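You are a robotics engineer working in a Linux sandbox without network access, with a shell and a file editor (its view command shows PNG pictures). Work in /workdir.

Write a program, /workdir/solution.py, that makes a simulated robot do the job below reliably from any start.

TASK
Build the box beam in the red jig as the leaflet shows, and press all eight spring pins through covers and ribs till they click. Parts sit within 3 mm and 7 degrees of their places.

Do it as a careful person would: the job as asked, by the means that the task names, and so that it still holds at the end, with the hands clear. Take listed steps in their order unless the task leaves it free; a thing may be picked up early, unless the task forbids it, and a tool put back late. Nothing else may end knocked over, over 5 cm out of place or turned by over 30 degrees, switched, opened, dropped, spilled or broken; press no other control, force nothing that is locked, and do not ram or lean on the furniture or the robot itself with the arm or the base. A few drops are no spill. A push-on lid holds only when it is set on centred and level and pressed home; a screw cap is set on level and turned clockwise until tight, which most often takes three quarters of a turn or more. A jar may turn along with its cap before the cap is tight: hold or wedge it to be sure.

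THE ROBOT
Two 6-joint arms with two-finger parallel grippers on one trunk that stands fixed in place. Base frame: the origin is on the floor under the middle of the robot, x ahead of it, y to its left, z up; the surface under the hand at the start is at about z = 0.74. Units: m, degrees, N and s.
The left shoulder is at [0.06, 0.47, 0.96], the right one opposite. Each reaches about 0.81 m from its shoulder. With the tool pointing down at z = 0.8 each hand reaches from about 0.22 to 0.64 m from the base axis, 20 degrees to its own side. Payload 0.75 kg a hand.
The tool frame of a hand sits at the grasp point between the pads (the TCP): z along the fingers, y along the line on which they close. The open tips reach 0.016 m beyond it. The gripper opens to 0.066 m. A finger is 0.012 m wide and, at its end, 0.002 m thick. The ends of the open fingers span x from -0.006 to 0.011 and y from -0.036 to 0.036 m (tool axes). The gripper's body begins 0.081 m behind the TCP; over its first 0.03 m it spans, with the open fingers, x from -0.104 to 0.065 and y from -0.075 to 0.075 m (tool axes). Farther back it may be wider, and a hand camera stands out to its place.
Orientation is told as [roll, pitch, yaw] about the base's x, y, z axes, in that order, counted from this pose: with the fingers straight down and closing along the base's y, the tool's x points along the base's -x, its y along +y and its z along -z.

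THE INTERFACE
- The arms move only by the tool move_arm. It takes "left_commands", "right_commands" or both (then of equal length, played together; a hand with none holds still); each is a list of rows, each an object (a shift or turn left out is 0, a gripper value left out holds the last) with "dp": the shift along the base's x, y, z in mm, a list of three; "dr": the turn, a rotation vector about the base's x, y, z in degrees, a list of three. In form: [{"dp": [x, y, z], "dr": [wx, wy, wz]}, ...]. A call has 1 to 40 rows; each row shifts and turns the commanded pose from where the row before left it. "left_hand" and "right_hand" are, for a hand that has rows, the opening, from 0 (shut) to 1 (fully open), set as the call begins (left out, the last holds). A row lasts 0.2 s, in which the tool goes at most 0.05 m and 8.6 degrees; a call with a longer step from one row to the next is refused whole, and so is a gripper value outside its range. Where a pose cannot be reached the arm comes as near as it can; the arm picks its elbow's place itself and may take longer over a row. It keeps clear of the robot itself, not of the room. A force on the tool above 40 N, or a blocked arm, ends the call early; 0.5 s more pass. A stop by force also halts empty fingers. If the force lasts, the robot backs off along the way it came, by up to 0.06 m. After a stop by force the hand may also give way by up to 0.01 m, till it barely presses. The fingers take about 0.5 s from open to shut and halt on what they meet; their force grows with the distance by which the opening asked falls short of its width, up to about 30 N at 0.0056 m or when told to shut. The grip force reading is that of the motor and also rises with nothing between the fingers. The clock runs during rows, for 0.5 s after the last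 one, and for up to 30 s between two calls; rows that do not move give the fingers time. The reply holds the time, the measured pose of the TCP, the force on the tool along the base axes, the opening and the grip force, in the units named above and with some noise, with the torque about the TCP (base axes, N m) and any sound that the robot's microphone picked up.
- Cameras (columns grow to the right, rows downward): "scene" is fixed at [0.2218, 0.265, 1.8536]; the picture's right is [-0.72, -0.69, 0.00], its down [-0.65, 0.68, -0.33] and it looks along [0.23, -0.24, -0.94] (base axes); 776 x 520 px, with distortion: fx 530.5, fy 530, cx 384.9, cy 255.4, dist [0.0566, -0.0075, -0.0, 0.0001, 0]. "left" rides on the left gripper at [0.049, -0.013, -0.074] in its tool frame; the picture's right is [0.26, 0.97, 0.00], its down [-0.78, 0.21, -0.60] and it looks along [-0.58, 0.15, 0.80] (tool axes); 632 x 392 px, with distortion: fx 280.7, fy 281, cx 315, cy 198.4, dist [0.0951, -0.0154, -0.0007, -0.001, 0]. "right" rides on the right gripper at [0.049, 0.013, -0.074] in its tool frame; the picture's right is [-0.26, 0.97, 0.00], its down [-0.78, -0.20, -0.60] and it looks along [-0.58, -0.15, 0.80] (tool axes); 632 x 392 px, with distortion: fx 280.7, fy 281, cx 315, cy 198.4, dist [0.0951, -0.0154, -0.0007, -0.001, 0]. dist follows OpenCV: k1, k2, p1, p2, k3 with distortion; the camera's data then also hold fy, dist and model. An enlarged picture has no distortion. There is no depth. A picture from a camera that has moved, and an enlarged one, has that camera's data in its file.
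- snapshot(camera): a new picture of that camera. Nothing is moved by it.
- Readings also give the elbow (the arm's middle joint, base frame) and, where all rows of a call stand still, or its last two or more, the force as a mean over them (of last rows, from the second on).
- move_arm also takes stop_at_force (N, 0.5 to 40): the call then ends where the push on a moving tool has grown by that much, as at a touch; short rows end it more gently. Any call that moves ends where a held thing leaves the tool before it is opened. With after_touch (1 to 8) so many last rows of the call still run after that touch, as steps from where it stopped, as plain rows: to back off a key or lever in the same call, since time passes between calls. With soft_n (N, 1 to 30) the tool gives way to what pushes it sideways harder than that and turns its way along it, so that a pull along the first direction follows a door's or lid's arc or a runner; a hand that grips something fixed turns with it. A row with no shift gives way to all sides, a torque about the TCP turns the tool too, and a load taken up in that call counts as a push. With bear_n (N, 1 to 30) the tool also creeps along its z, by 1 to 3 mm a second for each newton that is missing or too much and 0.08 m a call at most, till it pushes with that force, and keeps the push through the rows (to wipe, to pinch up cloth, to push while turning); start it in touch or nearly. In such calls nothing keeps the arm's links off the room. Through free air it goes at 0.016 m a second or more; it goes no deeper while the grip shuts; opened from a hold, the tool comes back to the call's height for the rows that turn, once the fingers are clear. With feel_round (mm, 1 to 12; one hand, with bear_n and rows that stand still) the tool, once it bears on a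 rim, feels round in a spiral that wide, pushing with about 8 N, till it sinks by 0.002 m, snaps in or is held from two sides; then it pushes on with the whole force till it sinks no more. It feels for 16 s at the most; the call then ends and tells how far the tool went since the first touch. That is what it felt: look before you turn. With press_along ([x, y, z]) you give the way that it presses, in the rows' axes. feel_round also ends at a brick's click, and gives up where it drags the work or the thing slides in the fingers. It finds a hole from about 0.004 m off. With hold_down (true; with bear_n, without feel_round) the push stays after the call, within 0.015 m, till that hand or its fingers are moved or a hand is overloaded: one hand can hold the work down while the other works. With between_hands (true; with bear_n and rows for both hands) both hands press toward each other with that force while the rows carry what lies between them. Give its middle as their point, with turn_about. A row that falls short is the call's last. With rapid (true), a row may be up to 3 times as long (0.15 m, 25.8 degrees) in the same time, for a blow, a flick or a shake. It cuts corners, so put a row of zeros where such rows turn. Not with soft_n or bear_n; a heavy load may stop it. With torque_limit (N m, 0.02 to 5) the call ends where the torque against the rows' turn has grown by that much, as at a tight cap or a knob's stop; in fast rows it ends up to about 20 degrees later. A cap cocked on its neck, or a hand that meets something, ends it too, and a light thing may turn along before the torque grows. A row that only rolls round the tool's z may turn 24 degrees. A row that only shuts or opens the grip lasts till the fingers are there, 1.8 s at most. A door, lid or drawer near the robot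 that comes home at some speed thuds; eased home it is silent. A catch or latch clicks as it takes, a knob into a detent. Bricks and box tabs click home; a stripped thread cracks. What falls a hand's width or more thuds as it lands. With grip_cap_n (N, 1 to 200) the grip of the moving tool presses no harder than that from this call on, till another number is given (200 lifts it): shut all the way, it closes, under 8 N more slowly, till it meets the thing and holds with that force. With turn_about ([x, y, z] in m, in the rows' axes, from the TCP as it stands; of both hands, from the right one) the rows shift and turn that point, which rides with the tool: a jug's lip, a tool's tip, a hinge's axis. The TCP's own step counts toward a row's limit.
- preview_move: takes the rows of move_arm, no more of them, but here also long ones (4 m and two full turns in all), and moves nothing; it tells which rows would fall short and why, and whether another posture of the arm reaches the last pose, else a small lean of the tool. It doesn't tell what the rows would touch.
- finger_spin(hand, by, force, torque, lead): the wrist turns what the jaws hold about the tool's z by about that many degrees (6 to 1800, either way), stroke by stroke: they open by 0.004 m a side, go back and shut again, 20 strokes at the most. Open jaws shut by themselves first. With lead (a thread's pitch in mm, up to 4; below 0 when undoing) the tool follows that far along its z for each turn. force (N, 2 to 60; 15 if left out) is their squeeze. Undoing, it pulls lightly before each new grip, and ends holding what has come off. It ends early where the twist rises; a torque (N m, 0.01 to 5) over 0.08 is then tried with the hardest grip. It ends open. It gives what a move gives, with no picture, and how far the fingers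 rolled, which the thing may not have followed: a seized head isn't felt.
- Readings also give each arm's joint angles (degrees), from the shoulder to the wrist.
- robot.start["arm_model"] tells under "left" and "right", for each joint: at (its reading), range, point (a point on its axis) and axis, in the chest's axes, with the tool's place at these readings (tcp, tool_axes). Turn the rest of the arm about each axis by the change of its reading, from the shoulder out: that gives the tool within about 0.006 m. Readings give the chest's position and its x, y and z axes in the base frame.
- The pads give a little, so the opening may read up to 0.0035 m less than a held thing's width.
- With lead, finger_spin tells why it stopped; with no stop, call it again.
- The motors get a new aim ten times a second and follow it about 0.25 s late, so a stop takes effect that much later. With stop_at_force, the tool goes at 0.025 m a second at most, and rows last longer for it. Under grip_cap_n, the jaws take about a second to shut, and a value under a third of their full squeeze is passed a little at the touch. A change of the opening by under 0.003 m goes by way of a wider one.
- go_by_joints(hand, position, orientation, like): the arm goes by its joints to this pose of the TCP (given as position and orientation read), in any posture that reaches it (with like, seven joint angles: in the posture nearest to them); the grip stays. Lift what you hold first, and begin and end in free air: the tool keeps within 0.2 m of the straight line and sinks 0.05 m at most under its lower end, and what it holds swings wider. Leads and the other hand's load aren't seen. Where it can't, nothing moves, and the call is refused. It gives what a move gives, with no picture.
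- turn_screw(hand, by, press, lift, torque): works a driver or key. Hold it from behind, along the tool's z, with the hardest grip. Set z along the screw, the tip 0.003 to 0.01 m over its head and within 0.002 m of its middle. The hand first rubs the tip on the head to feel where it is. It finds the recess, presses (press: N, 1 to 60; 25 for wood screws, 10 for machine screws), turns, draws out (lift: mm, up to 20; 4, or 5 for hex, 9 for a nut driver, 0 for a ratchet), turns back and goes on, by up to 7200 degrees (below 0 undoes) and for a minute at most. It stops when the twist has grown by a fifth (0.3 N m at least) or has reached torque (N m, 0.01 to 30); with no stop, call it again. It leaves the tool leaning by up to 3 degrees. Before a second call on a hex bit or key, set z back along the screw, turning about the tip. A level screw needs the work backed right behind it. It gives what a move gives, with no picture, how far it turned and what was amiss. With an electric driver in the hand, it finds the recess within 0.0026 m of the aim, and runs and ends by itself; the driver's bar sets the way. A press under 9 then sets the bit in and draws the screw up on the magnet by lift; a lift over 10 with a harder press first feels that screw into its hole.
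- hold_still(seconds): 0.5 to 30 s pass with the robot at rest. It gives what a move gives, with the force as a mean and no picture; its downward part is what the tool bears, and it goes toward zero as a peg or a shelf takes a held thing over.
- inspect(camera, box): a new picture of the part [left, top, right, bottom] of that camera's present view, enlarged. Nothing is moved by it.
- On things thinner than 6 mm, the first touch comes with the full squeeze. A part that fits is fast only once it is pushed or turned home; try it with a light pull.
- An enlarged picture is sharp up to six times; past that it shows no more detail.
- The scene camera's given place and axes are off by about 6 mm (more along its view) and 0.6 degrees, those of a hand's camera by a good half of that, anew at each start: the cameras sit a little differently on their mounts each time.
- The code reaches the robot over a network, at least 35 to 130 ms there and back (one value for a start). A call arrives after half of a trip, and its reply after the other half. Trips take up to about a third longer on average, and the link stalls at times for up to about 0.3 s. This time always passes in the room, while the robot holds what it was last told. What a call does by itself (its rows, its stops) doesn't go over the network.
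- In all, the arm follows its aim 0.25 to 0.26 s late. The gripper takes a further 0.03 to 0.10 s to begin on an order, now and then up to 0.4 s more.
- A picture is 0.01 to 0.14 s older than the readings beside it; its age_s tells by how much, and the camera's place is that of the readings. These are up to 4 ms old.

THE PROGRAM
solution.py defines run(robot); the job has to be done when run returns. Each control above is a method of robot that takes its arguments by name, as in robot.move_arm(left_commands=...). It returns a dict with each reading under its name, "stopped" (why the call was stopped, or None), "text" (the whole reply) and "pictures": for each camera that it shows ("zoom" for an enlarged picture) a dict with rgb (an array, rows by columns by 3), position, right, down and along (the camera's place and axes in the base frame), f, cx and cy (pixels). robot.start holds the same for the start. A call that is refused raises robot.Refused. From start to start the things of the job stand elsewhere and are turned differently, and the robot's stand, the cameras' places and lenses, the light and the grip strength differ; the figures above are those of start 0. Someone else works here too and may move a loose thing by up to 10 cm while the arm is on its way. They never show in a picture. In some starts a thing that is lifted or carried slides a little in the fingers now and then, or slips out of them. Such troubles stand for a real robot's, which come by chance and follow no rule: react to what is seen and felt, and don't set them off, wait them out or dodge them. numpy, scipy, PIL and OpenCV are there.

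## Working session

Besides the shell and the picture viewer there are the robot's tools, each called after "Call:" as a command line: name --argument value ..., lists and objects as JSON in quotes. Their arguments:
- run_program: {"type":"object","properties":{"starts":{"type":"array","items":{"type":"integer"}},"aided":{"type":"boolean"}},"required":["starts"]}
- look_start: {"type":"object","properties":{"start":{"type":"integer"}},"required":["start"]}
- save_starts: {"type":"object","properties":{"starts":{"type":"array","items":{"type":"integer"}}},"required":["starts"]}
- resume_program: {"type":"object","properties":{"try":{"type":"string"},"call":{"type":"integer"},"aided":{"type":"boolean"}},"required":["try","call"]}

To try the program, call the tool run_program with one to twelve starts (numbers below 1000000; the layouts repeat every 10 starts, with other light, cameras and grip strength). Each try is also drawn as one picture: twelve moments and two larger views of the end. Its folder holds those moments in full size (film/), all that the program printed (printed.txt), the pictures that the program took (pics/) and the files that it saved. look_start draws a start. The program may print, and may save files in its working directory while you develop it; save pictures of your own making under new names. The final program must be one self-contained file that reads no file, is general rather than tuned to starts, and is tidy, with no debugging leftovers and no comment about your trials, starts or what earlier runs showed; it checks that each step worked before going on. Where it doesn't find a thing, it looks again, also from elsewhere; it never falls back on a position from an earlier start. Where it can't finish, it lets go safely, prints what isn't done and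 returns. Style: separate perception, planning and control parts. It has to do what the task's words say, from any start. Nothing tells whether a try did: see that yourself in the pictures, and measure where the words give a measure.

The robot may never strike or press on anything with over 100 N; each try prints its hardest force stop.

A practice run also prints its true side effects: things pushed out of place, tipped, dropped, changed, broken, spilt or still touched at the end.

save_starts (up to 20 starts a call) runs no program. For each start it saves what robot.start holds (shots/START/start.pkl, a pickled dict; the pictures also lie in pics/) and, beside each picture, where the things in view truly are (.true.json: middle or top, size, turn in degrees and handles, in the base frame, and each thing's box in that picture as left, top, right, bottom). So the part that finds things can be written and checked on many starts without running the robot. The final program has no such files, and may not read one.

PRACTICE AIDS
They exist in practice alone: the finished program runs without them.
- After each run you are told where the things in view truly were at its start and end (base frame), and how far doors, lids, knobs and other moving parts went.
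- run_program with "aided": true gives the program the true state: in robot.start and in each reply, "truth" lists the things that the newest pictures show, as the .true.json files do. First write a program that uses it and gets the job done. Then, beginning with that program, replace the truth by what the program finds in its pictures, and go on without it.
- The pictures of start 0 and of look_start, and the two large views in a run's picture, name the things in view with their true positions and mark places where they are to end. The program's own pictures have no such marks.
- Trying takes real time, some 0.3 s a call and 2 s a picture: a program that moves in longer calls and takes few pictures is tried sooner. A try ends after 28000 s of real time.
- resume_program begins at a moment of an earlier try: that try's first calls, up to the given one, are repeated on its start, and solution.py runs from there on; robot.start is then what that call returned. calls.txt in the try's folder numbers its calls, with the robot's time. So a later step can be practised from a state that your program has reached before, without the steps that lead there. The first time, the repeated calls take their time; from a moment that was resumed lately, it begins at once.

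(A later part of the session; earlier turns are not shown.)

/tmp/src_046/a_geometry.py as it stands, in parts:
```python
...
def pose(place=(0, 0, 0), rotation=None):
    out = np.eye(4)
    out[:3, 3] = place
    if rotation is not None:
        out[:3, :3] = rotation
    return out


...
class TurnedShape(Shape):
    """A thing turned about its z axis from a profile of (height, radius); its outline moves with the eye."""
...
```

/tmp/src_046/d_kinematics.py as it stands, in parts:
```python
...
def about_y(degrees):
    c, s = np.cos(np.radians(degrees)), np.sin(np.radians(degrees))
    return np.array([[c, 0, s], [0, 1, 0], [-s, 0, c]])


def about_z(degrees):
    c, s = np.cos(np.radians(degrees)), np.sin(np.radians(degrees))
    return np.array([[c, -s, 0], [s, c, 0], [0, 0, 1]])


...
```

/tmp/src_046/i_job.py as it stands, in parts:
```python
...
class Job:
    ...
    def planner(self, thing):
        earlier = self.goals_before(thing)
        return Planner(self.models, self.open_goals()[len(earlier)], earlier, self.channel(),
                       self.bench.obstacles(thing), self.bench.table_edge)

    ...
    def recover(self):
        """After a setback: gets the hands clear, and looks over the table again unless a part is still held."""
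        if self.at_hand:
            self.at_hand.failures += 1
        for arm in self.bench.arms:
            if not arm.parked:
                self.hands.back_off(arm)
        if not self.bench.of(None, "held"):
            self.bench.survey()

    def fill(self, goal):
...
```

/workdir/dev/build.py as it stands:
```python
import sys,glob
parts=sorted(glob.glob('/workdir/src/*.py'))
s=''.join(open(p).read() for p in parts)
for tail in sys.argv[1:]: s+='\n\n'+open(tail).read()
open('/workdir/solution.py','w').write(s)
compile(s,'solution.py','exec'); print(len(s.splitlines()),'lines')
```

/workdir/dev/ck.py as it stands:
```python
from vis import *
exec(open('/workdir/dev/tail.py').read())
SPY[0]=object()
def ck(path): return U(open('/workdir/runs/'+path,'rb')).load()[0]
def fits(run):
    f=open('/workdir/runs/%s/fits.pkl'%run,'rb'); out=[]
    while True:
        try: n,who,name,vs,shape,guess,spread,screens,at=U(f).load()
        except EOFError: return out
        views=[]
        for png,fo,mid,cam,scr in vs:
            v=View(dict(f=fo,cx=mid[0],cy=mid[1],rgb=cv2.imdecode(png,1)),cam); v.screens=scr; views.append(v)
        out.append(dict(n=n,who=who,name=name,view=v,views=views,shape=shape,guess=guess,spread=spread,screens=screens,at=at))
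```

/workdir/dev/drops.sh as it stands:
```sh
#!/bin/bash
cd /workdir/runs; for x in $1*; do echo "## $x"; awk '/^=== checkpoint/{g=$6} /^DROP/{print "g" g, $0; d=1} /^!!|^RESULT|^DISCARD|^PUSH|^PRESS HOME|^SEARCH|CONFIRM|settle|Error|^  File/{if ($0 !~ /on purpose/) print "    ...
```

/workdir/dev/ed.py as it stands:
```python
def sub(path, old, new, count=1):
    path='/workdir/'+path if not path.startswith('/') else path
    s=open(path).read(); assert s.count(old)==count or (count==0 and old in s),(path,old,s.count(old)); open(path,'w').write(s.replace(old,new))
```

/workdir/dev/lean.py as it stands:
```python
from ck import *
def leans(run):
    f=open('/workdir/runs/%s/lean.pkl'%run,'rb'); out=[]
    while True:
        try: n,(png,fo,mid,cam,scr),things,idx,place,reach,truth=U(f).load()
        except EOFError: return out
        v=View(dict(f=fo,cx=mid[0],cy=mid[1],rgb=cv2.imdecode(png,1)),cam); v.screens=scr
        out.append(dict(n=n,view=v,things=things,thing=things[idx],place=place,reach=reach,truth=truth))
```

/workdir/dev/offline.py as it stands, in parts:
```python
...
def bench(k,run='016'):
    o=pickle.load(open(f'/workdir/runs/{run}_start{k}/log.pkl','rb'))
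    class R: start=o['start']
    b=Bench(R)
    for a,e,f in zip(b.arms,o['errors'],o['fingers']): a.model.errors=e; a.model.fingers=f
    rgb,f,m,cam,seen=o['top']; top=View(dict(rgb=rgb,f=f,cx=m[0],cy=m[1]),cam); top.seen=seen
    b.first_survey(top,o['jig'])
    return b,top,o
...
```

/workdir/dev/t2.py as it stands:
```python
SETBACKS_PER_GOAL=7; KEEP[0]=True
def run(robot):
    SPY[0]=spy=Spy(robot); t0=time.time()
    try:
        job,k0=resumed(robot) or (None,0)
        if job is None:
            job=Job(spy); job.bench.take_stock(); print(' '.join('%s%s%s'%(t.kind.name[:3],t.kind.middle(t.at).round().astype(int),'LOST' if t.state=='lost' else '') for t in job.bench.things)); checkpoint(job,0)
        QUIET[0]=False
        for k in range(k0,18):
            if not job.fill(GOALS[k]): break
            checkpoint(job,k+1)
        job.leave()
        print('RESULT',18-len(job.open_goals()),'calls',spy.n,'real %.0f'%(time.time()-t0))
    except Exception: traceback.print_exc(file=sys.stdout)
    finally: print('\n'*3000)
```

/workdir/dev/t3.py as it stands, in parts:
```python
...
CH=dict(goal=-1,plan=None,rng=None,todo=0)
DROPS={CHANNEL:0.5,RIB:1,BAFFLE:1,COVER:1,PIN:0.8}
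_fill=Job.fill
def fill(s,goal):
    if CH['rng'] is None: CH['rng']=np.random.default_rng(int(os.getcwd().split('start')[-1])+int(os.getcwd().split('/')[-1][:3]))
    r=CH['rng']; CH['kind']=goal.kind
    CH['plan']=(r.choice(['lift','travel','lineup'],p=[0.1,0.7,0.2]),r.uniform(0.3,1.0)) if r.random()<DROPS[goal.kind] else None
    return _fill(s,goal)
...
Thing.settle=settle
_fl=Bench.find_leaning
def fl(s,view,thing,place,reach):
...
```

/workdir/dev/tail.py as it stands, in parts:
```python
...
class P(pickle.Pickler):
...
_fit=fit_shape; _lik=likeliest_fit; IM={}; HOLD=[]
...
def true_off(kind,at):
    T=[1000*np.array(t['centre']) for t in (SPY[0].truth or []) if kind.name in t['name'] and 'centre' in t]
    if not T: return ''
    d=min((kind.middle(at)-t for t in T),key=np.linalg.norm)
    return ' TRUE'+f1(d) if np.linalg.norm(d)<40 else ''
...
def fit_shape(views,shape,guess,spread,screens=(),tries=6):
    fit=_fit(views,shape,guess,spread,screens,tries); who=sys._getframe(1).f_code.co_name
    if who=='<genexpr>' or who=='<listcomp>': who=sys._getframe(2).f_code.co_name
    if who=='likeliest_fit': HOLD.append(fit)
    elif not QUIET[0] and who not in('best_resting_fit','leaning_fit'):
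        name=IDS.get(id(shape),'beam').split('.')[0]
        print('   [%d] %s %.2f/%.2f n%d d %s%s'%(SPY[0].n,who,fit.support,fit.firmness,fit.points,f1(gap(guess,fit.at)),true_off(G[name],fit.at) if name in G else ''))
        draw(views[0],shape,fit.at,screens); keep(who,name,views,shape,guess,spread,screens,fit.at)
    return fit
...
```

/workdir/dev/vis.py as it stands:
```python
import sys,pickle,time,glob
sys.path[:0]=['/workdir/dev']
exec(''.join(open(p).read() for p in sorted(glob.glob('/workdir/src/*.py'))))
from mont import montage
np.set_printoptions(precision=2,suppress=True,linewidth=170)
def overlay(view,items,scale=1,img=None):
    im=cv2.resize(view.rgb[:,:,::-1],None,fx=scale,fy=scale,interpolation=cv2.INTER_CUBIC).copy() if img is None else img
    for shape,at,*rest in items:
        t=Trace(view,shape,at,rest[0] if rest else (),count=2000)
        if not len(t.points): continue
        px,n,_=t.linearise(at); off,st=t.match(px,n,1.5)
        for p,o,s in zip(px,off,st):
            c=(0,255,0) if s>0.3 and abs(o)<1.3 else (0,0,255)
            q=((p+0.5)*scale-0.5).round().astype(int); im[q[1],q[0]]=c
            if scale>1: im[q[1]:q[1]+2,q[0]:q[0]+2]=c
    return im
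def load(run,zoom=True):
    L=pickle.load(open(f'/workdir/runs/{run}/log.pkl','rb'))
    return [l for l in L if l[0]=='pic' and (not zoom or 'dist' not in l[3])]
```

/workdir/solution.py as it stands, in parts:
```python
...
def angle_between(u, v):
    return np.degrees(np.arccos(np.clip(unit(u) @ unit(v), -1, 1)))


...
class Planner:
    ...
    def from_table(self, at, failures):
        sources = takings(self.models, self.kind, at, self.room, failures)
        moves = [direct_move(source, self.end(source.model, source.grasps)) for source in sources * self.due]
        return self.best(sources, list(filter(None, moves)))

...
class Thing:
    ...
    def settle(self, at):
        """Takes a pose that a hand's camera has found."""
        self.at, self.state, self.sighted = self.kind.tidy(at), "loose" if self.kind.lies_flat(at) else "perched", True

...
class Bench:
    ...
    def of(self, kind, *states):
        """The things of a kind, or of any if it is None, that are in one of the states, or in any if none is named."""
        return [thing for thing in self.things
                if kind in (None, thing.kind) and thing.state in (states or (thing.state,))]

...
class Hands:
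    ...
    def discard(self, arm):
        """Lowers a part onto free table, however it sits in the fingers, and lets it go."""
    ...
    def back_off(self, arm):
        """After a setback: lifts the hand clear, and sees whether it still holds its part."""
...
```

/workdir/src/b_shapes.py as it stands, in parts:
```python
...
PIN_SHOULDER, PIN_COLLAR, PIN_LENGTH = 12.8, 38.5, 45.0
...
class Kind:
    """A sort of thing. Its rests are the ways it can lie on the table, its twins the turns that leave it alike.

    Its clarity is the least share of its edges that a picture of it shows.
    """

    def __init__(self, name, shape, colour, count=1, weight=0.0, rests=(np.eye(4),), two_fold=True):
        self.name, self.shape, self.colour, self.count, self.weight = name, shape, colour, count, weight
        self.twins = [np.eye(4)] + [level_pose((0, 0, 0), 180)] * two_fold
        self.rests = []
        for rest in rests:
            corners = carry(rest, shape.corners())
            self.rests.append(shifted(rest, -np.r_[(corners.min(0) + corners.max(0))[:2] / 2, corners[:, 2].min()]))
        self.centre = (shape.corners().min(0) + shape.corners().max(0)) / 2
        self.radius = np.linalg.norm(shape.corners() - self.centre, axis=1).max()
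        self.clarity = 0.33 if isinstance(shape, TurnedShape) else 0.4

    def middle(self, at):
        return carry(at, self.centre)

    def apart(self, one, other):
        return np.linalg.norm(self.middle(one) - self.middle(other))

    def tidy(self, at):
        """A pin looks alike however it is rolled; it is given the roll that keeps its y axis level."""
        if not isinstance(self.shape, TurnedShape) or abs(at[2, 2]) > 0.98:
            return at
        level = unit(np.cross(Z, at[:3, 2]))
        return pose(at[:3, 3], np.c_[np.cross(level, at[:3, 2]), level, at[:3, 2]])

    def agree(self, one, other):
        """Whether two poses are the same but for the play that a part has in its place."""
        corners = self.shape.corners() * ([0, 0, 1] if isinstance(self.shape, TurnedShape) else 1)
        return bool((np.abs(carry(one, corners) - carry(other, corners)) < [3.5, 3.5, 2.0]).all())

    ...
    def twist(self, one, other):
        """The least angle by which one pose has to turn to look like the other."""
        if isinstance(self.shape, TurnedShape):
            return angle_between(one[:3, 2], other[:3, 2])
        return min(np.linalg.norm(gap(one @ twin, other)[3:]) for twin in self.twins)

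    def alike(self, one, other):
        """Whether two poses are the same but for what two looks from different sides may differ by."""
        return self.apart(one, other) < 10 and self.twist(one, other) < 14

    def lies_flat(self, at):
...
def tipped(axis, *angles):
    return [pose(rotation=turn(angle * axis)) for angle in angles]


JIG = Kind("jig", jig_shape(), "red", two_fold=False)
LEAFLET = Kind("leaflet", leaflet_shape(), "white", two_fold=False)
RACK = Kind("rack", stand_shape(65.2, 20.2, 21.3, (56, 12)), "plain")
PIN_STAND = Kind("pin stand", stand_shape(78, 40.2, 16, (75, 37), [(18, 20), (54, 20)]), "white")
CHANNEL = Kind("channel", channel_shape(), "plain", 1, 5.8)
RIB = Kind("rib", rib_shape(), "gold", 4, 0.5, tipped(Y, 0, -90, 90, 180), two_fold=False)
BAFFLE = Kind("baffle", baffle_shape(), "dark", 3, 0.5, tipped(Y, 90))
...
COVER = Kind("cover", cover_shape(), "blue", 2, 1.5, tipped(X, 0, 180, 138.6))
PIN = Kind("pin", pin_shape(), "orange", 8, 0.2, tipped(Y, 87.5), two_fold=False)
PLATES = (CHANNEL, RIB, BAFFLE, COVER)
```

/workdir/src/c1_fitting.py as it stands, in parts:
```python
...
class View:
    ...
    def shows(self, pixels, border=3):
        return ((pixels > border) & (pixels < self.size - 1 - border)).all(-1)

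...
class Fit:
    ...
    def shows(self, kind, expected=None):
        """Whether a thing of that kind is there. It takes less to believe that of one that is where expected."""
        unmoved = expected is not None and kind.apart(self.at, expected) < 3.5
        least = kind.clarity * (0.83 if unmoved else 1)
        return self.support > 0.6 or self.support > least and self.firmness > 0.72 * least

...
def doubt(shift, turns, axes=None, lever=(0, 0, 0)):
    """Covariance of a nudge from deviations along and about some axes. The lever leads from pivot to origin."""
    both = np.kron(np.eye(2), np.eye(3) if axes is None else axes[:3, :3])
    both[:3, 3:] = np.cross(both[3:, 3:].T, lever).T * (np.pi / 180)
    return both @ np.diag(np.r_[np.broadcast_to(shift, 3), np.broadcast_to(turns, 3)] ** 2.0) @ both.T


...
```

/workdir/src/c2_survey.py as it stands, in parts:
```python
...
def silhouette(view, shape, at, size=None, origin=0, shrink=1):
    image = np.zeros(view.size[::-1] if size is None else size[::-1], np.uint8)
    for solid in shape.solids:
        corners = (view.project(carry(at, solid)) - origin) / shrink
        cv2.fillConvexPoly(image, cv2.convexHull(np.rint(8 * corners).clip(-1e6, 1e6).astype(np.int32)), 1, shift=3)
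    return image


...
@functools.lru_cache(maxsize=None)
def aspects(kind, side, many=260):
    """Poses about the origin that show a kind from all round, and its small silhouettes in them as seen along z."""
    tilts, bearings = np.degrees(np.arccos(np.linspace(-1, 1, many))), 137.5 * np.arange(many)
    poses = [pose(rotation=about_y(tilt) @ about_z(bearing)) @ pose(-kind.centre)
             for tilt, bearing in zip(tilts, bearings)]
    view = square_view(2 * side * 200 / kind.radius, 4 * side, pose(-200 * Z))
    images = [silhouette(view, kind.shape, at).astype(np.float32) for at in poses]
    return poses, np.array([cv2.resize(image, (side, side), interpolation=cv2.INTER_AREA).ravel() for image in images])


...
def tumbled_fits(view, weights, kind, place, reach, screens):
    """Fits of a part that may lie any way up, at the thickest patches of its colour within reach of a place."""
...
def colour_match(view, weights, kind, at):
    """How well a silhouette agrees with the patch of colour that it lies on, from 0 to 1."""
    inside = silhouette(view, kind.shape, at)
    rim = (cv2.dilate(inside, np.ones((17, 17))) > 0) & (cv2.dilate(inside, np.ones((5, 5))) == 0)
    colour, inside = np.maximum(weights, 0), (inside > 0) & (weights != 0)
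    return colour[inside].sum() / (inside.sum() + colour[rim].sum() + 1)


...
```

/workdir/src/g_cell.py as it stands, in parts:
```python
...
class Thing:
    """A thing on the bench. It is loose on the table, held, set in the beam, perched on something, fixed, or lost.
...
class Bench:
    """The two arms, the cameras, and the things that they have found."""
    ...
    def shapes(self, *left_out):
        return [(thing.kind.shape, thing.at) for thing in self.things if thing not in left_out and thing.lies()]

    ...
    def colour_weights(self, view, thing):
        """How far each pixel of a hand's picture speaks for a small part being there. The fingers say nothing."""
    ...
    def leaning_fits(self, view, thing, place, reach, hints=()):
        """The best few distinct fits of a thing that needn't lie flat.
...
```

```bash
cd /workdir/dev && cat > t_pin.py <<'E'
from ck import *
import ck as _ck, vis
vis.fit_shape=_ck._fit; vis.likeliest_fit=_ck._lik
KS=[JIG,LEAFLET,RACK,PIN_STAND,CHANNEL,RIB,BAFFLE,COVER,PIN]
def kind_of(shape): return next((k for k in KS if k.shape is shape),None)
b=Bench.__new__(Bench)
for run in sys.argv[1:]:
    seen=set()
    for r in fits(run):
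        kind=kind_of(r['shape'])
        if r['who'] not in('check_set','resting_fit') or kind is not PIN or r['n'] in seen: continue
        seen.add(r['n'])
        things=[Thing(kind_of(s),at,'set') for s,at in r['screens'] if kind_of(s)]
        th=Thing(kind,pose((0,0,900)),'lost'); b.things=things+[th]
        v=r['views'][-1]; mid=kind.middle(r['at']); w=b.colour_weights(v,th)
        F=sorted(tumbled_fits(v,w,kind,mid,70,b.shapes(th)),key=lambda f:-f.merit)
        true=_ck._fit([v],kind.shape,r['at'],doubt(0.5,1),b.shapes(th))
        print(run[-2:],r['n'],r['who'][:5],'true %.2f/%.2f n%d match %.2f'%(true.support,true.firmness,true.points,colour_match(v,w,kind,true.at)),len(F),' | '.join('%.2f %s'%(f.merit,'OK' if kind.alike(f.at,r['at']) else 'd%.0f a%.0f'%(kind.apart(f.at,r['at']),kind.twist(f.at,r['at']))) for f in F[:2]),flush=True)
E
(timeout 300 python3 t_pin.py 042_start60 > /tmp/a.txt 2>&1 &  timeout 300 python3 t_pin.py 043_start65 > /tmp/b.txt 2>&1; wait); cat /tmp/a.txt /tmp/b.txt
```

```text
60 51 resti true 0.39/0.35 n81 match 0.66 6 0.23 d3 a75 | 0.17 d4 a137
60 53 resti true 0.39/0.34 n83 match 0.66 6 0.23 d5 a74 | 0.20 d10 a146
60 73 resti true 0.44/0.37 n86 match 0.63 7 0.27 d14 a144 | 0.27 d12 a83
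60 75 resti true 0.41/0.32 n86 match 0.64 7 0.27 d14 a143 | 0.26 d12 a84
60 95 resti true 0.53/0.40 n86 match 0.54 8 0.35 d18 a57 | 0.29 d14 a43
60 520 resti true 0.46/0.40 n89 match 0.55 7 0.27 d3 a79 | 0.26 d5 a142
60 551 check true 0.45/0.39 n69 match 0.36 3 0.26 d67 a21 | 0.22 d37 a104
60 553 check true 0.55/0.51 n69 match 0.11 0 
60 580 resti true 0.45/0.33 n95 match 0.59 7 0.31 d4 a23 | 0.28 d3 a147
60 612 resti true 0.49/0.42 n87 match 0.65 4 0.27 d2 a128 | 0.24 d3 a48
60 632 resti true 0.52/0.48 n96 match 0.58 7 0.35 d5 a24 | 0.30 d3 a150
60 662 resti true 0.52/0.40 n87 match 0.60 8 0.26 d6 a40 | 0.24 d3 a59
60 681 resti true 0.56/0.44 n69 match 0.55 7 0.35 d2 a74 | 0.34 d4 a140
60 710 resti true 0.50/0.36 n96 match 0.61 7 0.37 d3 a20 | 0.31 d3 a148
60 737 resti true 0.54/0.43 n86 match 0.62 6 0.26 d1 a57 | 0.24 d3 a133
60 757 resti true 0.54/0.51 n97 match 0.59 6 0.35 d5 a23 | 0.34 d2 a143
60 786 resti true 0.51/0.47 n86 match 0.62 7 0.28 d5 a61 | 0.25 d4 a129
60 805 resti true 0.52/0.49 n94 match 0.59 6 0.36 d4 a24 | 0.33 d3 a141
60 834 resti true 0.54/0.45 n77 match 0.32 2 0.24 d13 a94 | 0.20 d12 a79
60 853 resti true 0.52/0.48 n95 match 0.60 5 0.35 d3 a24 | 0.34 d2 a143
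65 53 resti true 0.45/0.39 n97 match 0.62 7 0.32 d19 a59 | 0.30 d14 a125
65 407 resti true 0.48/0.37 n97 match 0.61 6 0.34 d1 a81 | 0.33 d2 a143
65 434 resti true 0.38/0.33 n90 match 0.66 4 0.24 d2 a134 | 0.23 d3 a63
65 470 resti true 0.49/0.43 n92 match 0.61 8 0.34 d4 a63 | 0.32 d2 a32
65 508 resti true 0.52/0.43 n88 match 0.60 7 0.27 d3 a124 | 0.27 d5 a52
65 526 resti true 0.52/0.45 n96 match 0.63 7 0.31 d3 a147 | 0.29 d2 a84
65 554 resti true 0.49/0.44 n92 match 0.52 8 0.29 d5 a50 | 0.22 d5 a124
65 572 resti true 0.46/0.33 n100 match 0.61 7 0.36 d2 a146 | 0.34 d4 a21
65 604 resti true 0.42/0.40 n97 match 0.69 7 0.26 d17 a55 | 0.25 d14 a127
65 623 resti true 0.51/0.42 n96 match 0.63 6 0.33 d3 a147 | 0.30 d2 a84
65 658 resti true 0.58/0.48 n95 match 0.63 5 0.52 OK | 0.31 d6 a60
65 692 resti true 0.54/0.49 n102 match 0.63 6 0.37 d4 a24 | 0.35 d1 a139
65 725 resti true 0.46/0.29 n102 match 0.55 6 0.33 d10 a47 | 0.26 d15 a113
65 745 resti true 0.43/0.40 n103 match 0.64 6 0.34 d11 a72 | 0.33 d11 a30
```

```bash
cd /workdir && python3 - <<'E'
import sys; sys.path.insert(0,'dev')
from ed import sub
B='src/b_shapes.py'; C='src/c2_survey.py'
sub(B,'''    Its clarity is the least share of its edges that a picture of it shows.
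    """

    def __init__(self, name, shape, colour, count=1, weight=0.0, rests=(np.eye(4),), two_fold=True):
        self.name, self.shape, self.colour, self.count, self.weight = name, shape, colour, count, weight
''','''    Its body is the part of it that has its colour. Its clarity is the least share of its edges that a picture shows.
    """

    def __init__(self, name, shape, colour, count=1, weight=0.0, rests=(np.eye(4),), two_fold=True, body=None):
        self.name, self.shape, self.colour, self.count, self.weight = name, shape, colour, count, weight
        self.body = body or shape
''')
sub(B,'''tipped(Y, 87.5), two_fold=False)''','''tipped(Y, 87.5), two_fold=False,
           body=TurnedShape([(PIN_SHOULDER, 6), (PIN_COLLAR, 6.3)], rims=[]))''')
sub(C,'images = [silhouette(view, kind.shape, at)','images = [silhouette(view, kind.body, at)')
sub(C,'''    inside = silhouette(view, kind.shape, at)
    rim = (''','''    inside = silhouette(view, kind.body, at)
    rim = (''')
E
cd dev; (timeout 300 python3 t_pin.py 042_start60 > /tmp/a.txt 2>&1 &  timeout 300 python3 t_pin.py 043_start65 > /tmp/b.txt 2>&1; wait); cat /tmp/a.txt /tmp/b.txt | cut -d' ' -f1-3,5,8-
```

```text
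60 51 resti 0.39/0.35 0.83 5 0.26 d3 a67 | 0.23 d31 a91
60 53 resti 0.39/0.34 0.83 6 0.24 d3 a66 | 0.23 d7 a153
60 73 resti 0.44/0.37 0.79 6 0.28 d16 a20 | 0.27 d16 a157
60 75 resti 0.41/0.32 0.77 7 0.28 d28 a95 | 0.28 d11 a77
60 95 resti 0.53/0.40 0.68 7 0.39 d15 a50 | 0.34 d11 a38
60 520 resti 0.46/0.40 0.68 7 0.33 d3 a68 | 0.28 d4 a148
60 551 check 0.45/0.39 0.42 11 0.29 d12 a42 | 0.28 d104 a32
60 553 check 0.55/0.51 0.12 0 
60 580 resti 0.45/0.33 0.73 6 0.35 d1 a19 | 0.32 d1 a70
60 612 resti 0.49/0.42 0.83 7 0.36 d8 a47 | 0.30 d1 a34
60 632 resti 0.52/0.48 0.72 9 0.37 d2 a22 | 0.34 d2 a67
60 662 resti 0.52/0.40 0.78 9 0.35 d4 a45 | 0.30 d6 a150
60 681 resti 0.56/0.44 0.68 7 0.43 d3 a60 | 0.39 d4 a26
60 710 resti 0.50/0.36 0.75 7 0.36 d2 a71 | 0.35 d3 a14
60 737 resti 0.54/0.43 0.79 8 0.30 d4 a47 | 0.30 d6 a147
60 757 resti 0.54/0.51 0.72 9 0.38 d2 a21 | 0.36 d2 a68
60 786 resti 0.51/0.47 0.80 7 0.31 d9 a39 | 0.30 d13 a151
60 805 resti 0.52/0.49 0.72 7 0.38 d2 a22 | 0.37 d0 a66
60 834 resti 0.54/0.45 0.40 2 0.28 d20 a91 | 0.21 d12 a79
60 853 resti 0.52/0.48 0.74 7 0.38 d2 a22 | 0.36 d2 a66
65 53 resti 0.45/0.39 0.78 8 0.32 d18 a56 | 0.29 d12 a39
65 407 resti 0.48/0.37 0.75 6 0.38 d2 a72 | 0.34 d4 a151
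65 434 resti 0.38/0.33 0.83 8 0.29 d4 a56 | 0.26 d4 a31
65 470 resti 0.49/0.43 0.78 8 0.37 d0 a29 | 0.36 d3 a54
65 508 resti 0.52/0.43 0.77 8 0.45 OK | 0.29 d2 a40
65 526 resti 0.52/0.45 0.77 7 0.36 d2 a70 | 0.31 d4 a152
65 554 resti 0.49/0.44 0.67 9 0.28 d4 a41 | 0.23 d6 a129
65 572 resti 0.46/0.33 0.74 7 0.39 d4 a71 | 0.35 d5 a158
65 604 resti 0.42/0.40 0.88 9 0.38 OK | 0.25 d14 a50
65 623 resti 0.51/0.42 0.77 8 0.39 d3 a70 | 0.35 d6 a23
65 658 resti 0.58/0.48 0.72 6 0.54 OK | 0.28 d5 a64
65 692 resti 0.54/0.49 0.78 8 0.38 d2 a22 | 0.33 d1 a67
65 725 resti 0.46/0.29 0.69 7 0.38 d11 a29 | 0.31 d12 a126
65 745 resti 0.43/0.40 0.79 8 0.36 d10 a28 | 0.34 d12 a151
```

```bash
cd /workdir && python3 - <<'E'
import sys; sys.path.insert(0,'dev')
from ed import sub
C='src/c2_survey.py'
sub(C,'''def aspects(kind, side, many=260):
    """Poses about the origin that show a kind from all round, and its small silhouettes in them as seen along z."""
    tilts, bearings = np.degrees(np.arccos(np.linspace(-1, 1, many))), 137.5 * np.arange(many)
    poses = [pose(rotation=about_y(tilt) @ about_z(bearing)) @ pose(-kind.centre)
             for tilt, bearing in zip(tilts, bearings)]
''','''def aspects(kind, side):
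    """Poses about the origin that show a kind from all round, and its small silhouettes in them as seen along z."""
    tilts = np.degrees(np.arccos(np.linspace(-1, 1, 20 if kind is PIN else 260)))
    poses = [pose(rotation=about_y(tilt) @ about_z(137.5 * k)) @ pose(-kind.centre) for k, tilt in enumerate(tilts)]
''')
E
cd dev; (timeout 300 python3 t_pin.py 042_start60 > /tmp/a.txt 2>&1 &  timeout 300 python3 t_pin.py 043_start65 > /tmp/b.txt 2>&1; wait); cat /tmp/a.txt /tmp/b.txt | cut -d' ' -f1-3,5,8-
```

```text
60 51 resti 0.39/0.35 0.83 18 0.32 OK | 0.26 d1 a50
60 53 resti 0.39/0.34 0.83 19 0.33 OK | 0.25 d6 a168
60 73 resti 0.44/0.37 0.79 19 0.37 d2 a20 | 0.33 d3 a32
60 75 resti 0.41/0.32 0.77 19 0.36 d2 a21 | 0.31 d2 a50
60 95 resti 0.53/0.40 0.68 20 0.50 OK | 0.48 OK
60 520 resti 0.46/0.40 0.68 20 0.40 OK | 0.40 d4 a43
60 551 check 0.45/0.39 0.42 18 0.30 d38 a103 | 0.28 d101 a115
60 553 check 0.55/0.51 0.12 0 
60 580 resti 0.45/0.33 0.73 18 0.41 d1 a32 | 0.38 d1 a22
60 612 resti 0.49/0.42 0.83 20 0.42 OK | 0.35 d6 a39
60 632 resti 0.52/0.48 0.72 20 0.45 d1 a18 | 0.41 d3 a29
60 662 resti 0.52/0.40 0.78 18 0.44 OK | 0.36 d12 a10
60 681 resti 0.56/0.44 0.68 19 0.53 d3 a21 | 0.44 d2 a58
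60 710 resti 0.50/0.36 0.75 20 0.42 d1 a22 | 0.38 d3 a34
60 737 resti 0.54/0.43 0.79 19 0.44 OK | 0.41 OK
60 757 resti 0.54/0.51 0.72 20 0.47 d2 a24 | 0.37 d3 a28
60 786 resti 0.51/0.47 0.80 18 0.45 OK | 0.43 OK
60 805 resti 0.52/0.49 0.72 20 0.46 d0 a19 | 0.40 d3 a29
60 834 resti 0.54/0.45 0.40 20 0.48 OK | 0.44 d5 a35
60 853 resti 0.52/0.48 0.74 20 0.48 d1 a19 | 0.42 d2 a30
65 53 resti 0.45/0.39 0.78 20 0.43 OK | 0.36 d6 a178
65 407 resti 0.48/0.37 0.75 19 0.44 d0 a19 | 0.39 d2 a31
65 434 resti 0.38/0.33 0.83 19 0.35 OK | 0.33 OK
65 470 resti 0.49/0.43 0.78 19 0.44 OK | 0.41 d0 a30
65 508 resti 0.52/0.43 0.77 20 0.45 OK | 0.45 OK
65 526 resti 0.52/0.45 0.77 19 0.47 d1 a18 | 0.41 d3 a30
65 554 resti 0.49/0.44 0.67 19 0.42 OK | 0.40 OK
65 572 resti 0.46/0.33 0.74 20 0.44 OK | 0.42 d2 a29
65 604 resti 0.42/0.40 0.88 19 0.39 OK | 0.32 OK
65 623 resti 0.51/0.42 0.77 19 0.47 d1 a18 | 0.41 d3 a31
65 658 resti 0.58/0.48 0.72 19 0.58 OK | 0.56 OK
65 692 resti 0.54/0.49 0.78 19 0.46 OK | 0.42 d5 a25
65 725 resti 0.46/0.29 0.69 20 0.45 OK | 0.41 OK
65 745 resti 0.43/0.40 0.79 19 0.48 d8 a15 | 0.41 d2 a38
```

```bash
cd /workdir && python3 - <<'E'
import sys; sys.path.insert(0,'dev')
from ed import sub
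B='src/b_shapes.py'; J='src/i_job.py'
sub(B,'''        return self.apart(one, other) < 10 and self.twist(one, other) < 14
''','''        return self.apart(one, other) < 10 and self.twist(one, other) < (24 if self.turned else 14)
''')
sub(B,'''        self.clarity = 0.33 if isinstance(shape, TurnedShape) else 0.4''','''        self.clarity = 0.33 if self.turned else 0.4''')
sub(B,'''        self.body = body or shape
''','''        self.body, self.turned = body or shape, isinstance(shape, TurnedShape)
''')
sub(B,'if not isinstance(self.shape, TurnedShape) or','if not self.turned or')
sub(B,'if isinstance(self.shape, TurnedShape) else 1)','if self.turned else 1)')
sub(B,'if isinstance(self.shape, TurnedShape):','if self.turned:')
sub(J,'''        """After a setback: gets the hands clear, and looks over the table again unless a part is still held."""''',
'''        """After a setback: gets the hands clear, and looks over the table again unless a part is still held.

        A part that keeps failing to go in is put aside if another is missing, which may lie in its way.
        """''')
sub(J,'''                self.hands.back_off(arm)
        if not self.bench.of(None, "held"):''','''                self.hands.back_off(arm)
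            if arm.load and arm.load.failures % 3 == 2 and self.bench.of(None, "lost"):
                self.hands.discard(arm)
        if not self.bench.of(None, "held"):''')
E
cat > dev/t_plan.py <<'E'
from lean import *
import ck as _ck, vis
vis.fit_shape=_ck._fit; vis.likeliest_fit=_ck._lik
for run,n in (('046_start80',535),('046_start82',185),('046_start85',274),('046_start87',277),('046_start87',567),('046_start85',373)):
    l=[l for l in leans(run) if l['n']==n][0]
    job=ck(run+'/'+sorted((p.split('/')[-1] for p in glob.glob('/workdir/runs/%s/ck_*'%run)),key=lambda p:int(p[3:-4]))[-1])
    job.bench.things=l['things']; th=l['thing']
    fit=job.bench.leaning_fits(l['view'],th,np.r_[l['place'][:2],770],200)[0]; th.settle(fit.at)
    t0=time.time(); m=job.planner(th).from_table(th.at,0)
    print(run,n,'  ',th.state,m and (m.side,round(float(m.cost),1),round(float(m.taking_cost),1),m.grasp.width,m.grasp.point,m.twist,m.opening,m.final,m.taker is not None,tilt(th.at@m.approach)),'%.1f'%(time.time()-t0))
E
cd dev && python3 t_plan.py | grep -v '^   \['; cd ..; python3 dev/build.py; awk 'length>120' solution.py | head
```

```text
046_start80 535    perched ('left', 1.0, 0.2, 2, array([ 0.,  0., 57.]), array([0, 0]), 22, True, False, 't3H') 0.0
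046_start82 185    perched ('left', 3.1, 2.4, 18, array([ 0., -8., 34.]), array([0, 0]), 38, False, False, 't14L') 1.6
046_start85 274    perched ('left', 5.2, 1.6, 18, array([  0., -17.,  34.]), array([0, 0]), 38, False, False, 't23L') 1.7
046_start87 277    perched ('left', 13.6, 0.3, 2, array([  3., -17.,  37.]), array([0, 0]), 22, False, True, 't30L') 2.4
046_start87 567    perched ('left', 3.5, 0.0, 18, array([ 0.,  0., 34.]), array([0, 0]), 38, False, False, 't45H') 0.9
046_start85 373    perched ('left', 1.1, 0.7, 18, array([ 0.,  8., 34.]), array([0, 0]), 38, True, False, 't28L') 0.1
2999 lines
```

Call:
run_program --starts '[91,97,90,93]'

```text
start 91: the program ran to its end; ended at 1551 s after 734 calls; force stops 0; side effects: none; picture: runs/047_start91/film.png
truly, at the start (base frame, m): notched channel middle [0.409, 0.086, 0.763], turned 93.0 degrees; flanged rib middle [0.609, 0.102, 0.759], turned -9.0 degrees; flanged rib middle [0.663, 0.263, 0.759], turned -86.0 degrees; flanged rib middle [0.638, 0.185, 0.759], turned -18.0 degrees; flanged rib middle [0.389, 0.315, 0.759], turned -66.0 degrees; baffle plate middle [0.545, 0.33, 0.779], turned -90.0 degrees; baffle plate middle [0.545, 0.29, 0.779], turned -90.0 degrees; baffle plate middle [0.545, 0.25, 0.779], turned -90.0 degrees; hat cover middle [0.674, -0.314, 0.748], turned 42.0 degrees; hat cover middle [0.626, -0.079, 0.748], turned 102.0 degrees; spring pin middle [0.398, -0.255, 0.746], turned -31.0 degrees; spring pin middle [0.325, -0.301, 0.746], turned 120.0 degrees; spring pin middle [0.523, -0.183, 0.746], turned -101.0 degrees; spring pin middle [0.277, -0.172, 0.746], turned 118.0 degrees; spring pin middle [0.321, -0.018, 0.746], turned 91.0 degrees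; spring pin middle [0.436, -0.108, 0.746], turned 10.0 degrees
truly, at the end (base frame, m): notched channel middle [0.505, 0.01, 0.773], turned 90.0 degrees; flanged rib middle [0.506, -0.085, 0.771], turned 90.0 degrees; flanged rib middle [0.505, 0.105, 0.771], turned -90.0 degrees; baffle plate middle [0.505, -0.118, 0.785], turned 90.0 degrees; baffle plate middle [0.505, 0.01, 0.785], turned -90.0 degrees; baffle plate middle [0.505, 0.138, 0.785], turned -90.0 degrees; hat cover middle [0.505, 0.074, 0.798], turned 90.0 degrees; hat cover middle [0.506, -0.054, 0.798], turned 90.0 degrees; spring pin middle [0.522, -0.084, 0.803], turned 92.0 degrees; spring pin middle [0.489, 0.104, 0.803], turned 112.0 degrees; spring pin middle [0.488, -0.025, 0.803], turned 112.0 degrees; spring pin middle [0.522, 0.044, 0.803], turned 105.0 degrees; spring pin middle [0.522, -0.024, 0.803], turned 89.0 degrees; spring pin middle [0.489, -0.084, 0.802], turned 165.0 degrees; spring pin middle [0.522, 0.104, 0.804], turned 93.0 degrees; spring pin middle [0.489, 0.044, 0.803], turned 107.0 degrees
the fingers shut to 55 mm on the rib
The beam is built and all eight pins are home.

start 97: the program ran to its end; ended at 1728 s after 770 calls; force stops 0; side effects: none; picture: runs/047_start97/film.png
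truly, at the start (base frame, m): notched channel middle [0.375, -0.029, 0.763], turned -98.0 degrees; flanged rib middle [0.527, 0.137, 0.759], turned 7.0 degrees; flanged rib middle [0.565, 0.305, 0.759], turned -76.0 degrees; flanged rib middle [0.511, 0.253, 0.759], turned -78.0 degrees; flanged rib middle [0.431, 0.302, 0.759], turned -103.0 degrees; baffle plate middle [0.595, 0.23, 0.779], turned -90.0 degrees; baffle plate middle [0.595, 0.19, 0.779], turned -90.0 degrees; baffle plate middle [0.595, 0.15, 0.779], turned -90.0 degrees; hat cover middle [0.382, -0.383, 0.748], turned -84.0 degrees; hat cover middle [0.457, -0.34, 0.748], turned -86.0 degrees; spring pin middle [0.366, -0.258, 0.746], turned 22.0 degrees; spring pin middle [0.479, -0.065, 0.749], turned -92.0 degrees; spring pin middle [0.319, -0.203, 0.746], turned 7.0 degrees; spring pin middle [0.529, -0.278, 0.746], turned -114.0 degrees; spring pin middle [0.627, -0.214, 0.748], turned -85.0 degrees; spring pin middle [0.78, -0.43, 0.746], turned 29.0 degrees
truly, at the end (base frame, m): notched channel middle [0.555, -0.09, 0.773], turned -90.0 degrees; flanged rib middle [0.556, -0.185, 0.771], turned 90.0 degrees; flanged rib middle [0.555, -0.123, 0.771], turned -90.0 degrees; baffle plate middle [0.556, -0.217, 0.785], turned 90.0 degrees; baffle plate middle [0.555, -0.09, 0.785], turned 90.0 degrees; baffle plate middle [0.556, 0.038, 0.785], turned -90.0 degrees; hat cover middle [0.556, -0.153, 0.798], turned -90.0 degrees; hat cover middle [0.556, -0.025, 0.798], turned 90.0 degrees; spring pin middle [0.572, 0.004, 0.803], turned 89.0 degrees; spring pin middle [0.539, 0.004, 0.803], turned 87.0 degrees; spring pin middle [0.572, -0.056, 0.802], turned 88.0 degrees; spring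 pin middle [0.572, -0.184, 0.803], turned -70.0 degrees; spring pin middle [0.538, -0.124, 0.803], turned 39.0 degrees; spring pin middle [0.539, -0.184, 0.803], turned 79.0 degrees; spring pin middle [0.539, -0.056, 0.803], turned 56.0 degrees; spring pin middle [0.572, -0.124, 0.803], turned 74.0 degrees
The beam is built and all eight pins are home.

start 90: the program ran to its end; ended at 1943 s after 934 calls; force stops 0; side effects: none; picture: runs/047_start90/film.png
truly, at the start (base frame, m): notched channel middle [0.418, 0.064, 0.763], turned -90.0 degrees; flanged rib middle [0.489, 0.151, 0.759], turned -4.0 degrees; flanged rib middle [0.442, 0.263, 0.759], turned -121.0 degrees; flanged rib middle [0.501, 0.557, 0.759], turned -164.0 degrees; flanged rib middle [0.336, 0.299, 0.759], turned 74.0 degrees; baffle plate middle [0.595, 0.43, 0.779], turned -90.0 degrees; baffle plate middle [0.595, 0.39, 0.779], turned -90.0 degrees; baffle plate middle [0.595, 0.35, 0.779], turned -90.0 degrees; hat cover middle [0.352, -0.183, 0.748], turned -13.0 degrees; hat cover middle [0.468, -0.162, 0.748], turned -97.0 degrees; spring pin middle [0.413, -0.269, 0.746], turned -16.0 degrees; spring pin middle [0.327, 0.208, 0.746], turned 57.0 degrees; spring pin middle [0.601, -0.31, 0.746], turned 121.0 degrees; spring pin middle [0.369, -0.1, 0.746], turned -81.0 degrees; spring pin middle [0.478, -0.28, 0.746], turned -67.0 degrees; spring pin middle [0.474, 0.043, 0.746], turned 170.0 degrees
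truly, at the end (base frame, m): notched channel middle [0.555, 0.11, 0.773], turned -90.0 degrees; flanged rib middle [0.555, 0.077, 0.771], turned -90.0 degrees; flanged rib middle [0.556, 0.015, 0.771], turned 90.0 degrees; flanged rib middle [0.555, 0.143, 0.771], turned 90.0 degrees; baffle plate middle [0.555, -0.018, 0.785], turned 90.0 degrees; baffle plate middle [0.555, 0.11, 0.785], turned -90.0 degrees; baffle plate middle [0.556, 0.238, 0.785], turned -90.0 degrees; hat cover middle [0.555, 0.174, 0.798], turned 90.0 degrees; hat cover middle [0.555, 0.046, 0.798], turned 90.0 degrees; spring pin middle [0.539, 0.204, 0.803], turned 99.0 degrees; spring pin middle [0.572, 0.204, 0.803], turned 81.0 degrees; spring pin middle [0.539, 0.016, 0.803], turned 76.0 degrees; spring pin middle [0.572, 0.076, 0.803], turned 50.0 degrees; spring pin middle [0.539, 0.144, 0.803], turned 123.0 degrees; spring pin middle [0.572, 0.016, 0.803], turned -53.0 degrees; spring pin middle [0.538, 0.076, 0.803], turned 100.0 degrees
the channel is not where it was
the pin has slid in the fingers
The beam is built and all eight pins are home.

start 93: the program ran to its end; ended at 1834 s after 853 calls; force stops 0; side effects: none; picture: runs/047_start93/film.png
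truly, at the start (base frame, m): notched channel middle [0.371, 0.101, 0.763], turned -85.0 degrees; flanged rib middle [0.397, 0.305, 0.759], turned 89.0 degrees; flanged rib middle [0.673, 0.198, 0.759], turned 102.0 degrees; flanged rib middle [0.646, 0.109, 0.759], turned -174.0 degrees; flanged rib middle [0.646, 0.323, 0.759], turned 137.0 degrees; baffle plate middle [0.545, 0.33, 0.779], turned -90.0 degrees; baffle plate middle [0.545, 0.29, 0.779], turned -90.0 degrees; baffle plate middle [0.545, 0.25, 0.779], turned -90.0 degrees; hat cover middle [0.272, -0.063, 0.748], turned 104.0 degrees; hat cover middle [0.42, -0.283, 0.748], turned -84.0 degrees; spring pin middle [0.749, -0.328, 0.746], turned 135.0 degrees; spring pin middle [0.292, -0.328, 0.746], turned -161.0 degrees; spring pin middle [0.325, -0.166, 0.746], turned 103.0 degrees; spring pin middle [0.332, -0.26, 0.746], turned -110.0 degrees; spring pin middle [0.41, -0.165, 0.746], turned -19.0 degrees; spring pin middle [0.626, -0.193, 0.746], turned -118.0 degrees
truly, at the end (base frame, m): notched channel middle [0.505, 0.01, 0.773], turned 90.0 degrees; flanged rib middle [0.505, -0.023, 0.771], turned -90.0 degrees; flanged rib middle [0.505, -0.085, 0.771], turned 90.0 degrees; baffle plate middle [0.506, -0.118, 0.785], turned 90.0 degrees; baffle plate middle [0.506, 0.01, 0.785], turned -90.0 degrees; baffle plate middle [0.505, 0.139, 0.785], turned -90.0 degrees; hat cover middle [0.505, -0.054, 0.798], turned 90.0 degrees; hat cover middle [0.505, 0.075, 0.798], turned 90.0 degrees; spring pin middle [0.489, -0.024, 0.803], turned 90.0 degrees; spring pin middle [0.488, -0.084, 0.803], turned 63.0 degrees; spring pin middle [0.522, 0.105, 0.803], turned 87.0 degrees; spring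 pin middle [0.521, 0.044, 0.803], turned 110.0 degrees; spring pin middle [0.488, 0.044, 0.803], turned 89.0 degrees; spring pin middle [0.522, -0.024, 0.803], turned 106.0 degrees; spring pin middle [0.489, 0.105, 0.803], turned 67.0 degrees; spring pin middle [0.521, -0.084, 0.803], turned 75.0 degrees
the fingers shut to 17 mm on the pin
the pin has slid in the fingers
the pin has slid in the fingers
The beam is built and all eight pins are home.
```

```bash
cd /workdir && cp -r src /tmp/src_047 && cp solution.py /tmp/solution_047.py && ls runs/047_start90/film | tail -4 && python3 - <<'E'
import cv2,numpy as np
ims=[cv2.imread('runs/047_start%d/film.png'%s)[600:1000,:640] for s in (91,97,90,93)]
cv2.imwrite('/tmp/m.png',np.vstack([np.hstack(ims[:2]),np.hstack(ims[2:])]))
E
for s in 91 97 90 93; do grep -c snap runs/047_start$s/calls.txt; done; head -3 runs/047_start90/calls.txt | cut -c1-200
```

```text
08_1149s.png
09_1431s.png
10_1674s.png
11_1943s.png
143
149
164
159
1 0.8 s go_by_joints
2 9.4 s move_arm
3 10.6 s move_arm
```

View /tmp/m.png

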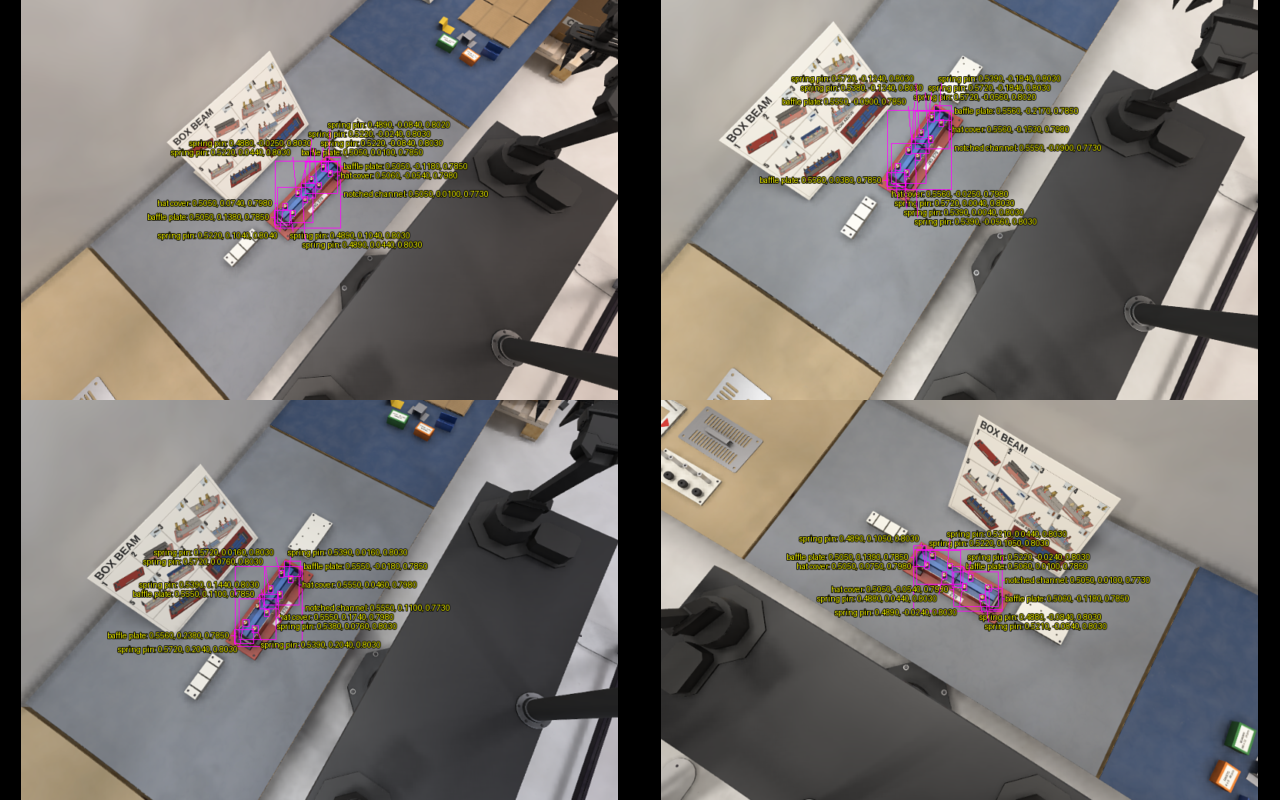

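```bash
cd /workdir && ls runs/047_start90/pics/*.png | tail -3 && python3 - <<'E'
import cv2,glob,numpy as np
fs=sorted(glob.glob('runs/047_start90/pics/*.png'))
a=cv2.imread('runs/047_start90/film/11_1943s.png'); print(a.shape)
h,w=a.shape[:2]
c=cv2.resize(a[int(h*.35):int(h*.7),int(w*.3):int(w*.62)],(632,392),interpolation=cv2.INTER_CUBIC)
cv2.imwrite('/tmp/m.png',np.hstack([c,cv2.imread(fs[-1])]))
E
```

```text
runs/047_start90/pics/973_left.png
runs/047_start90/pics/980_left.png
runs/047_start90/pics/984_left.png
(400, 640, 3)
```

View /tmp/m.png

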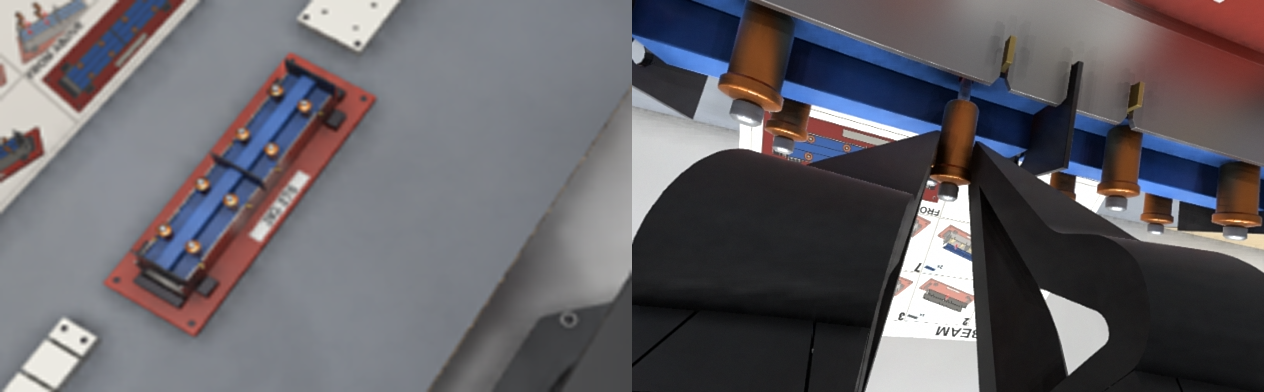

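```bash
cd /workdir && python3 - <<'E'
import sys; sys.path.insert(0,'dev')
from ed import sub
sub('dev/tail.py',"not in('best_resting_fit','leaning_fit')","not in('best_resting_fit','leaning_fit','tumbled_fits')")
s=open('dev/t3.py').read()
a=s.index('_fl=Bench.find_leaning')
s=s[:a]+'''_fl=Bench.leaning_fits
def fl(s,view,thing,place,reach,hints=()):
    P(open('lean.pkl','ab')).dump((SPY[0].n,(cv2.imencode('.jpg',view.rgb,[1,97])[1],view.f,view.middle,view.camera,view.screens),s.things,s.things.index(thing),place,reach,SPY[0].truth))
    r=_fl(s,view,thing,place,reach,hints)
    print('   [%d] FITS %s '%(SPY[0].n,thing.kind.name)+' | '.join('%.2f %s t%.0f%s'%(f.merit,thing.kind.middle(f.at).round(),angle_between(f.at[:3,2],Z),true_off(thing.kind,f.at)) for f in r))
    return r
Bench.leaning_fits=fl
'''
s=s.replace("DROPS={CHANNEL:0.5,RIB:1,BAFFLE:1,COVER:1,PIN:0.8}","DROPS={CHANNEL:0.3,RIB:0.5,BAFFLE:0.7,COVER:1,PIN:0.5}")
s=s.replace("(r.choice(['lift','travel','lineup'],p=[0.1,0.7,0.2]),r.uniform(0.3,1.0))","(r.choice(['travel','lineup'],p=[0.8,0.2]),r.uniform(0.65,1.0))")
open('dev/t3.py','w').write(s)
E
sed -i 's/CONFIRM|//' dev/drops.sh; grep -n SETBACKS dev/t2.py dev/t3.py; python3 dev/build.py dev/tail.py dev/t2.py dev/t3.py && python3 -c "
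import runpy; g=runpy.run_path('solution.py'); print('ok')"
```

```text
dev/t2.py:1:SETBACKS_PER_GOAL=7; KEEP[0]=True
dev/t3.py:2:SETBACKS_PER_GOAL=8
3169 lines
ok
```

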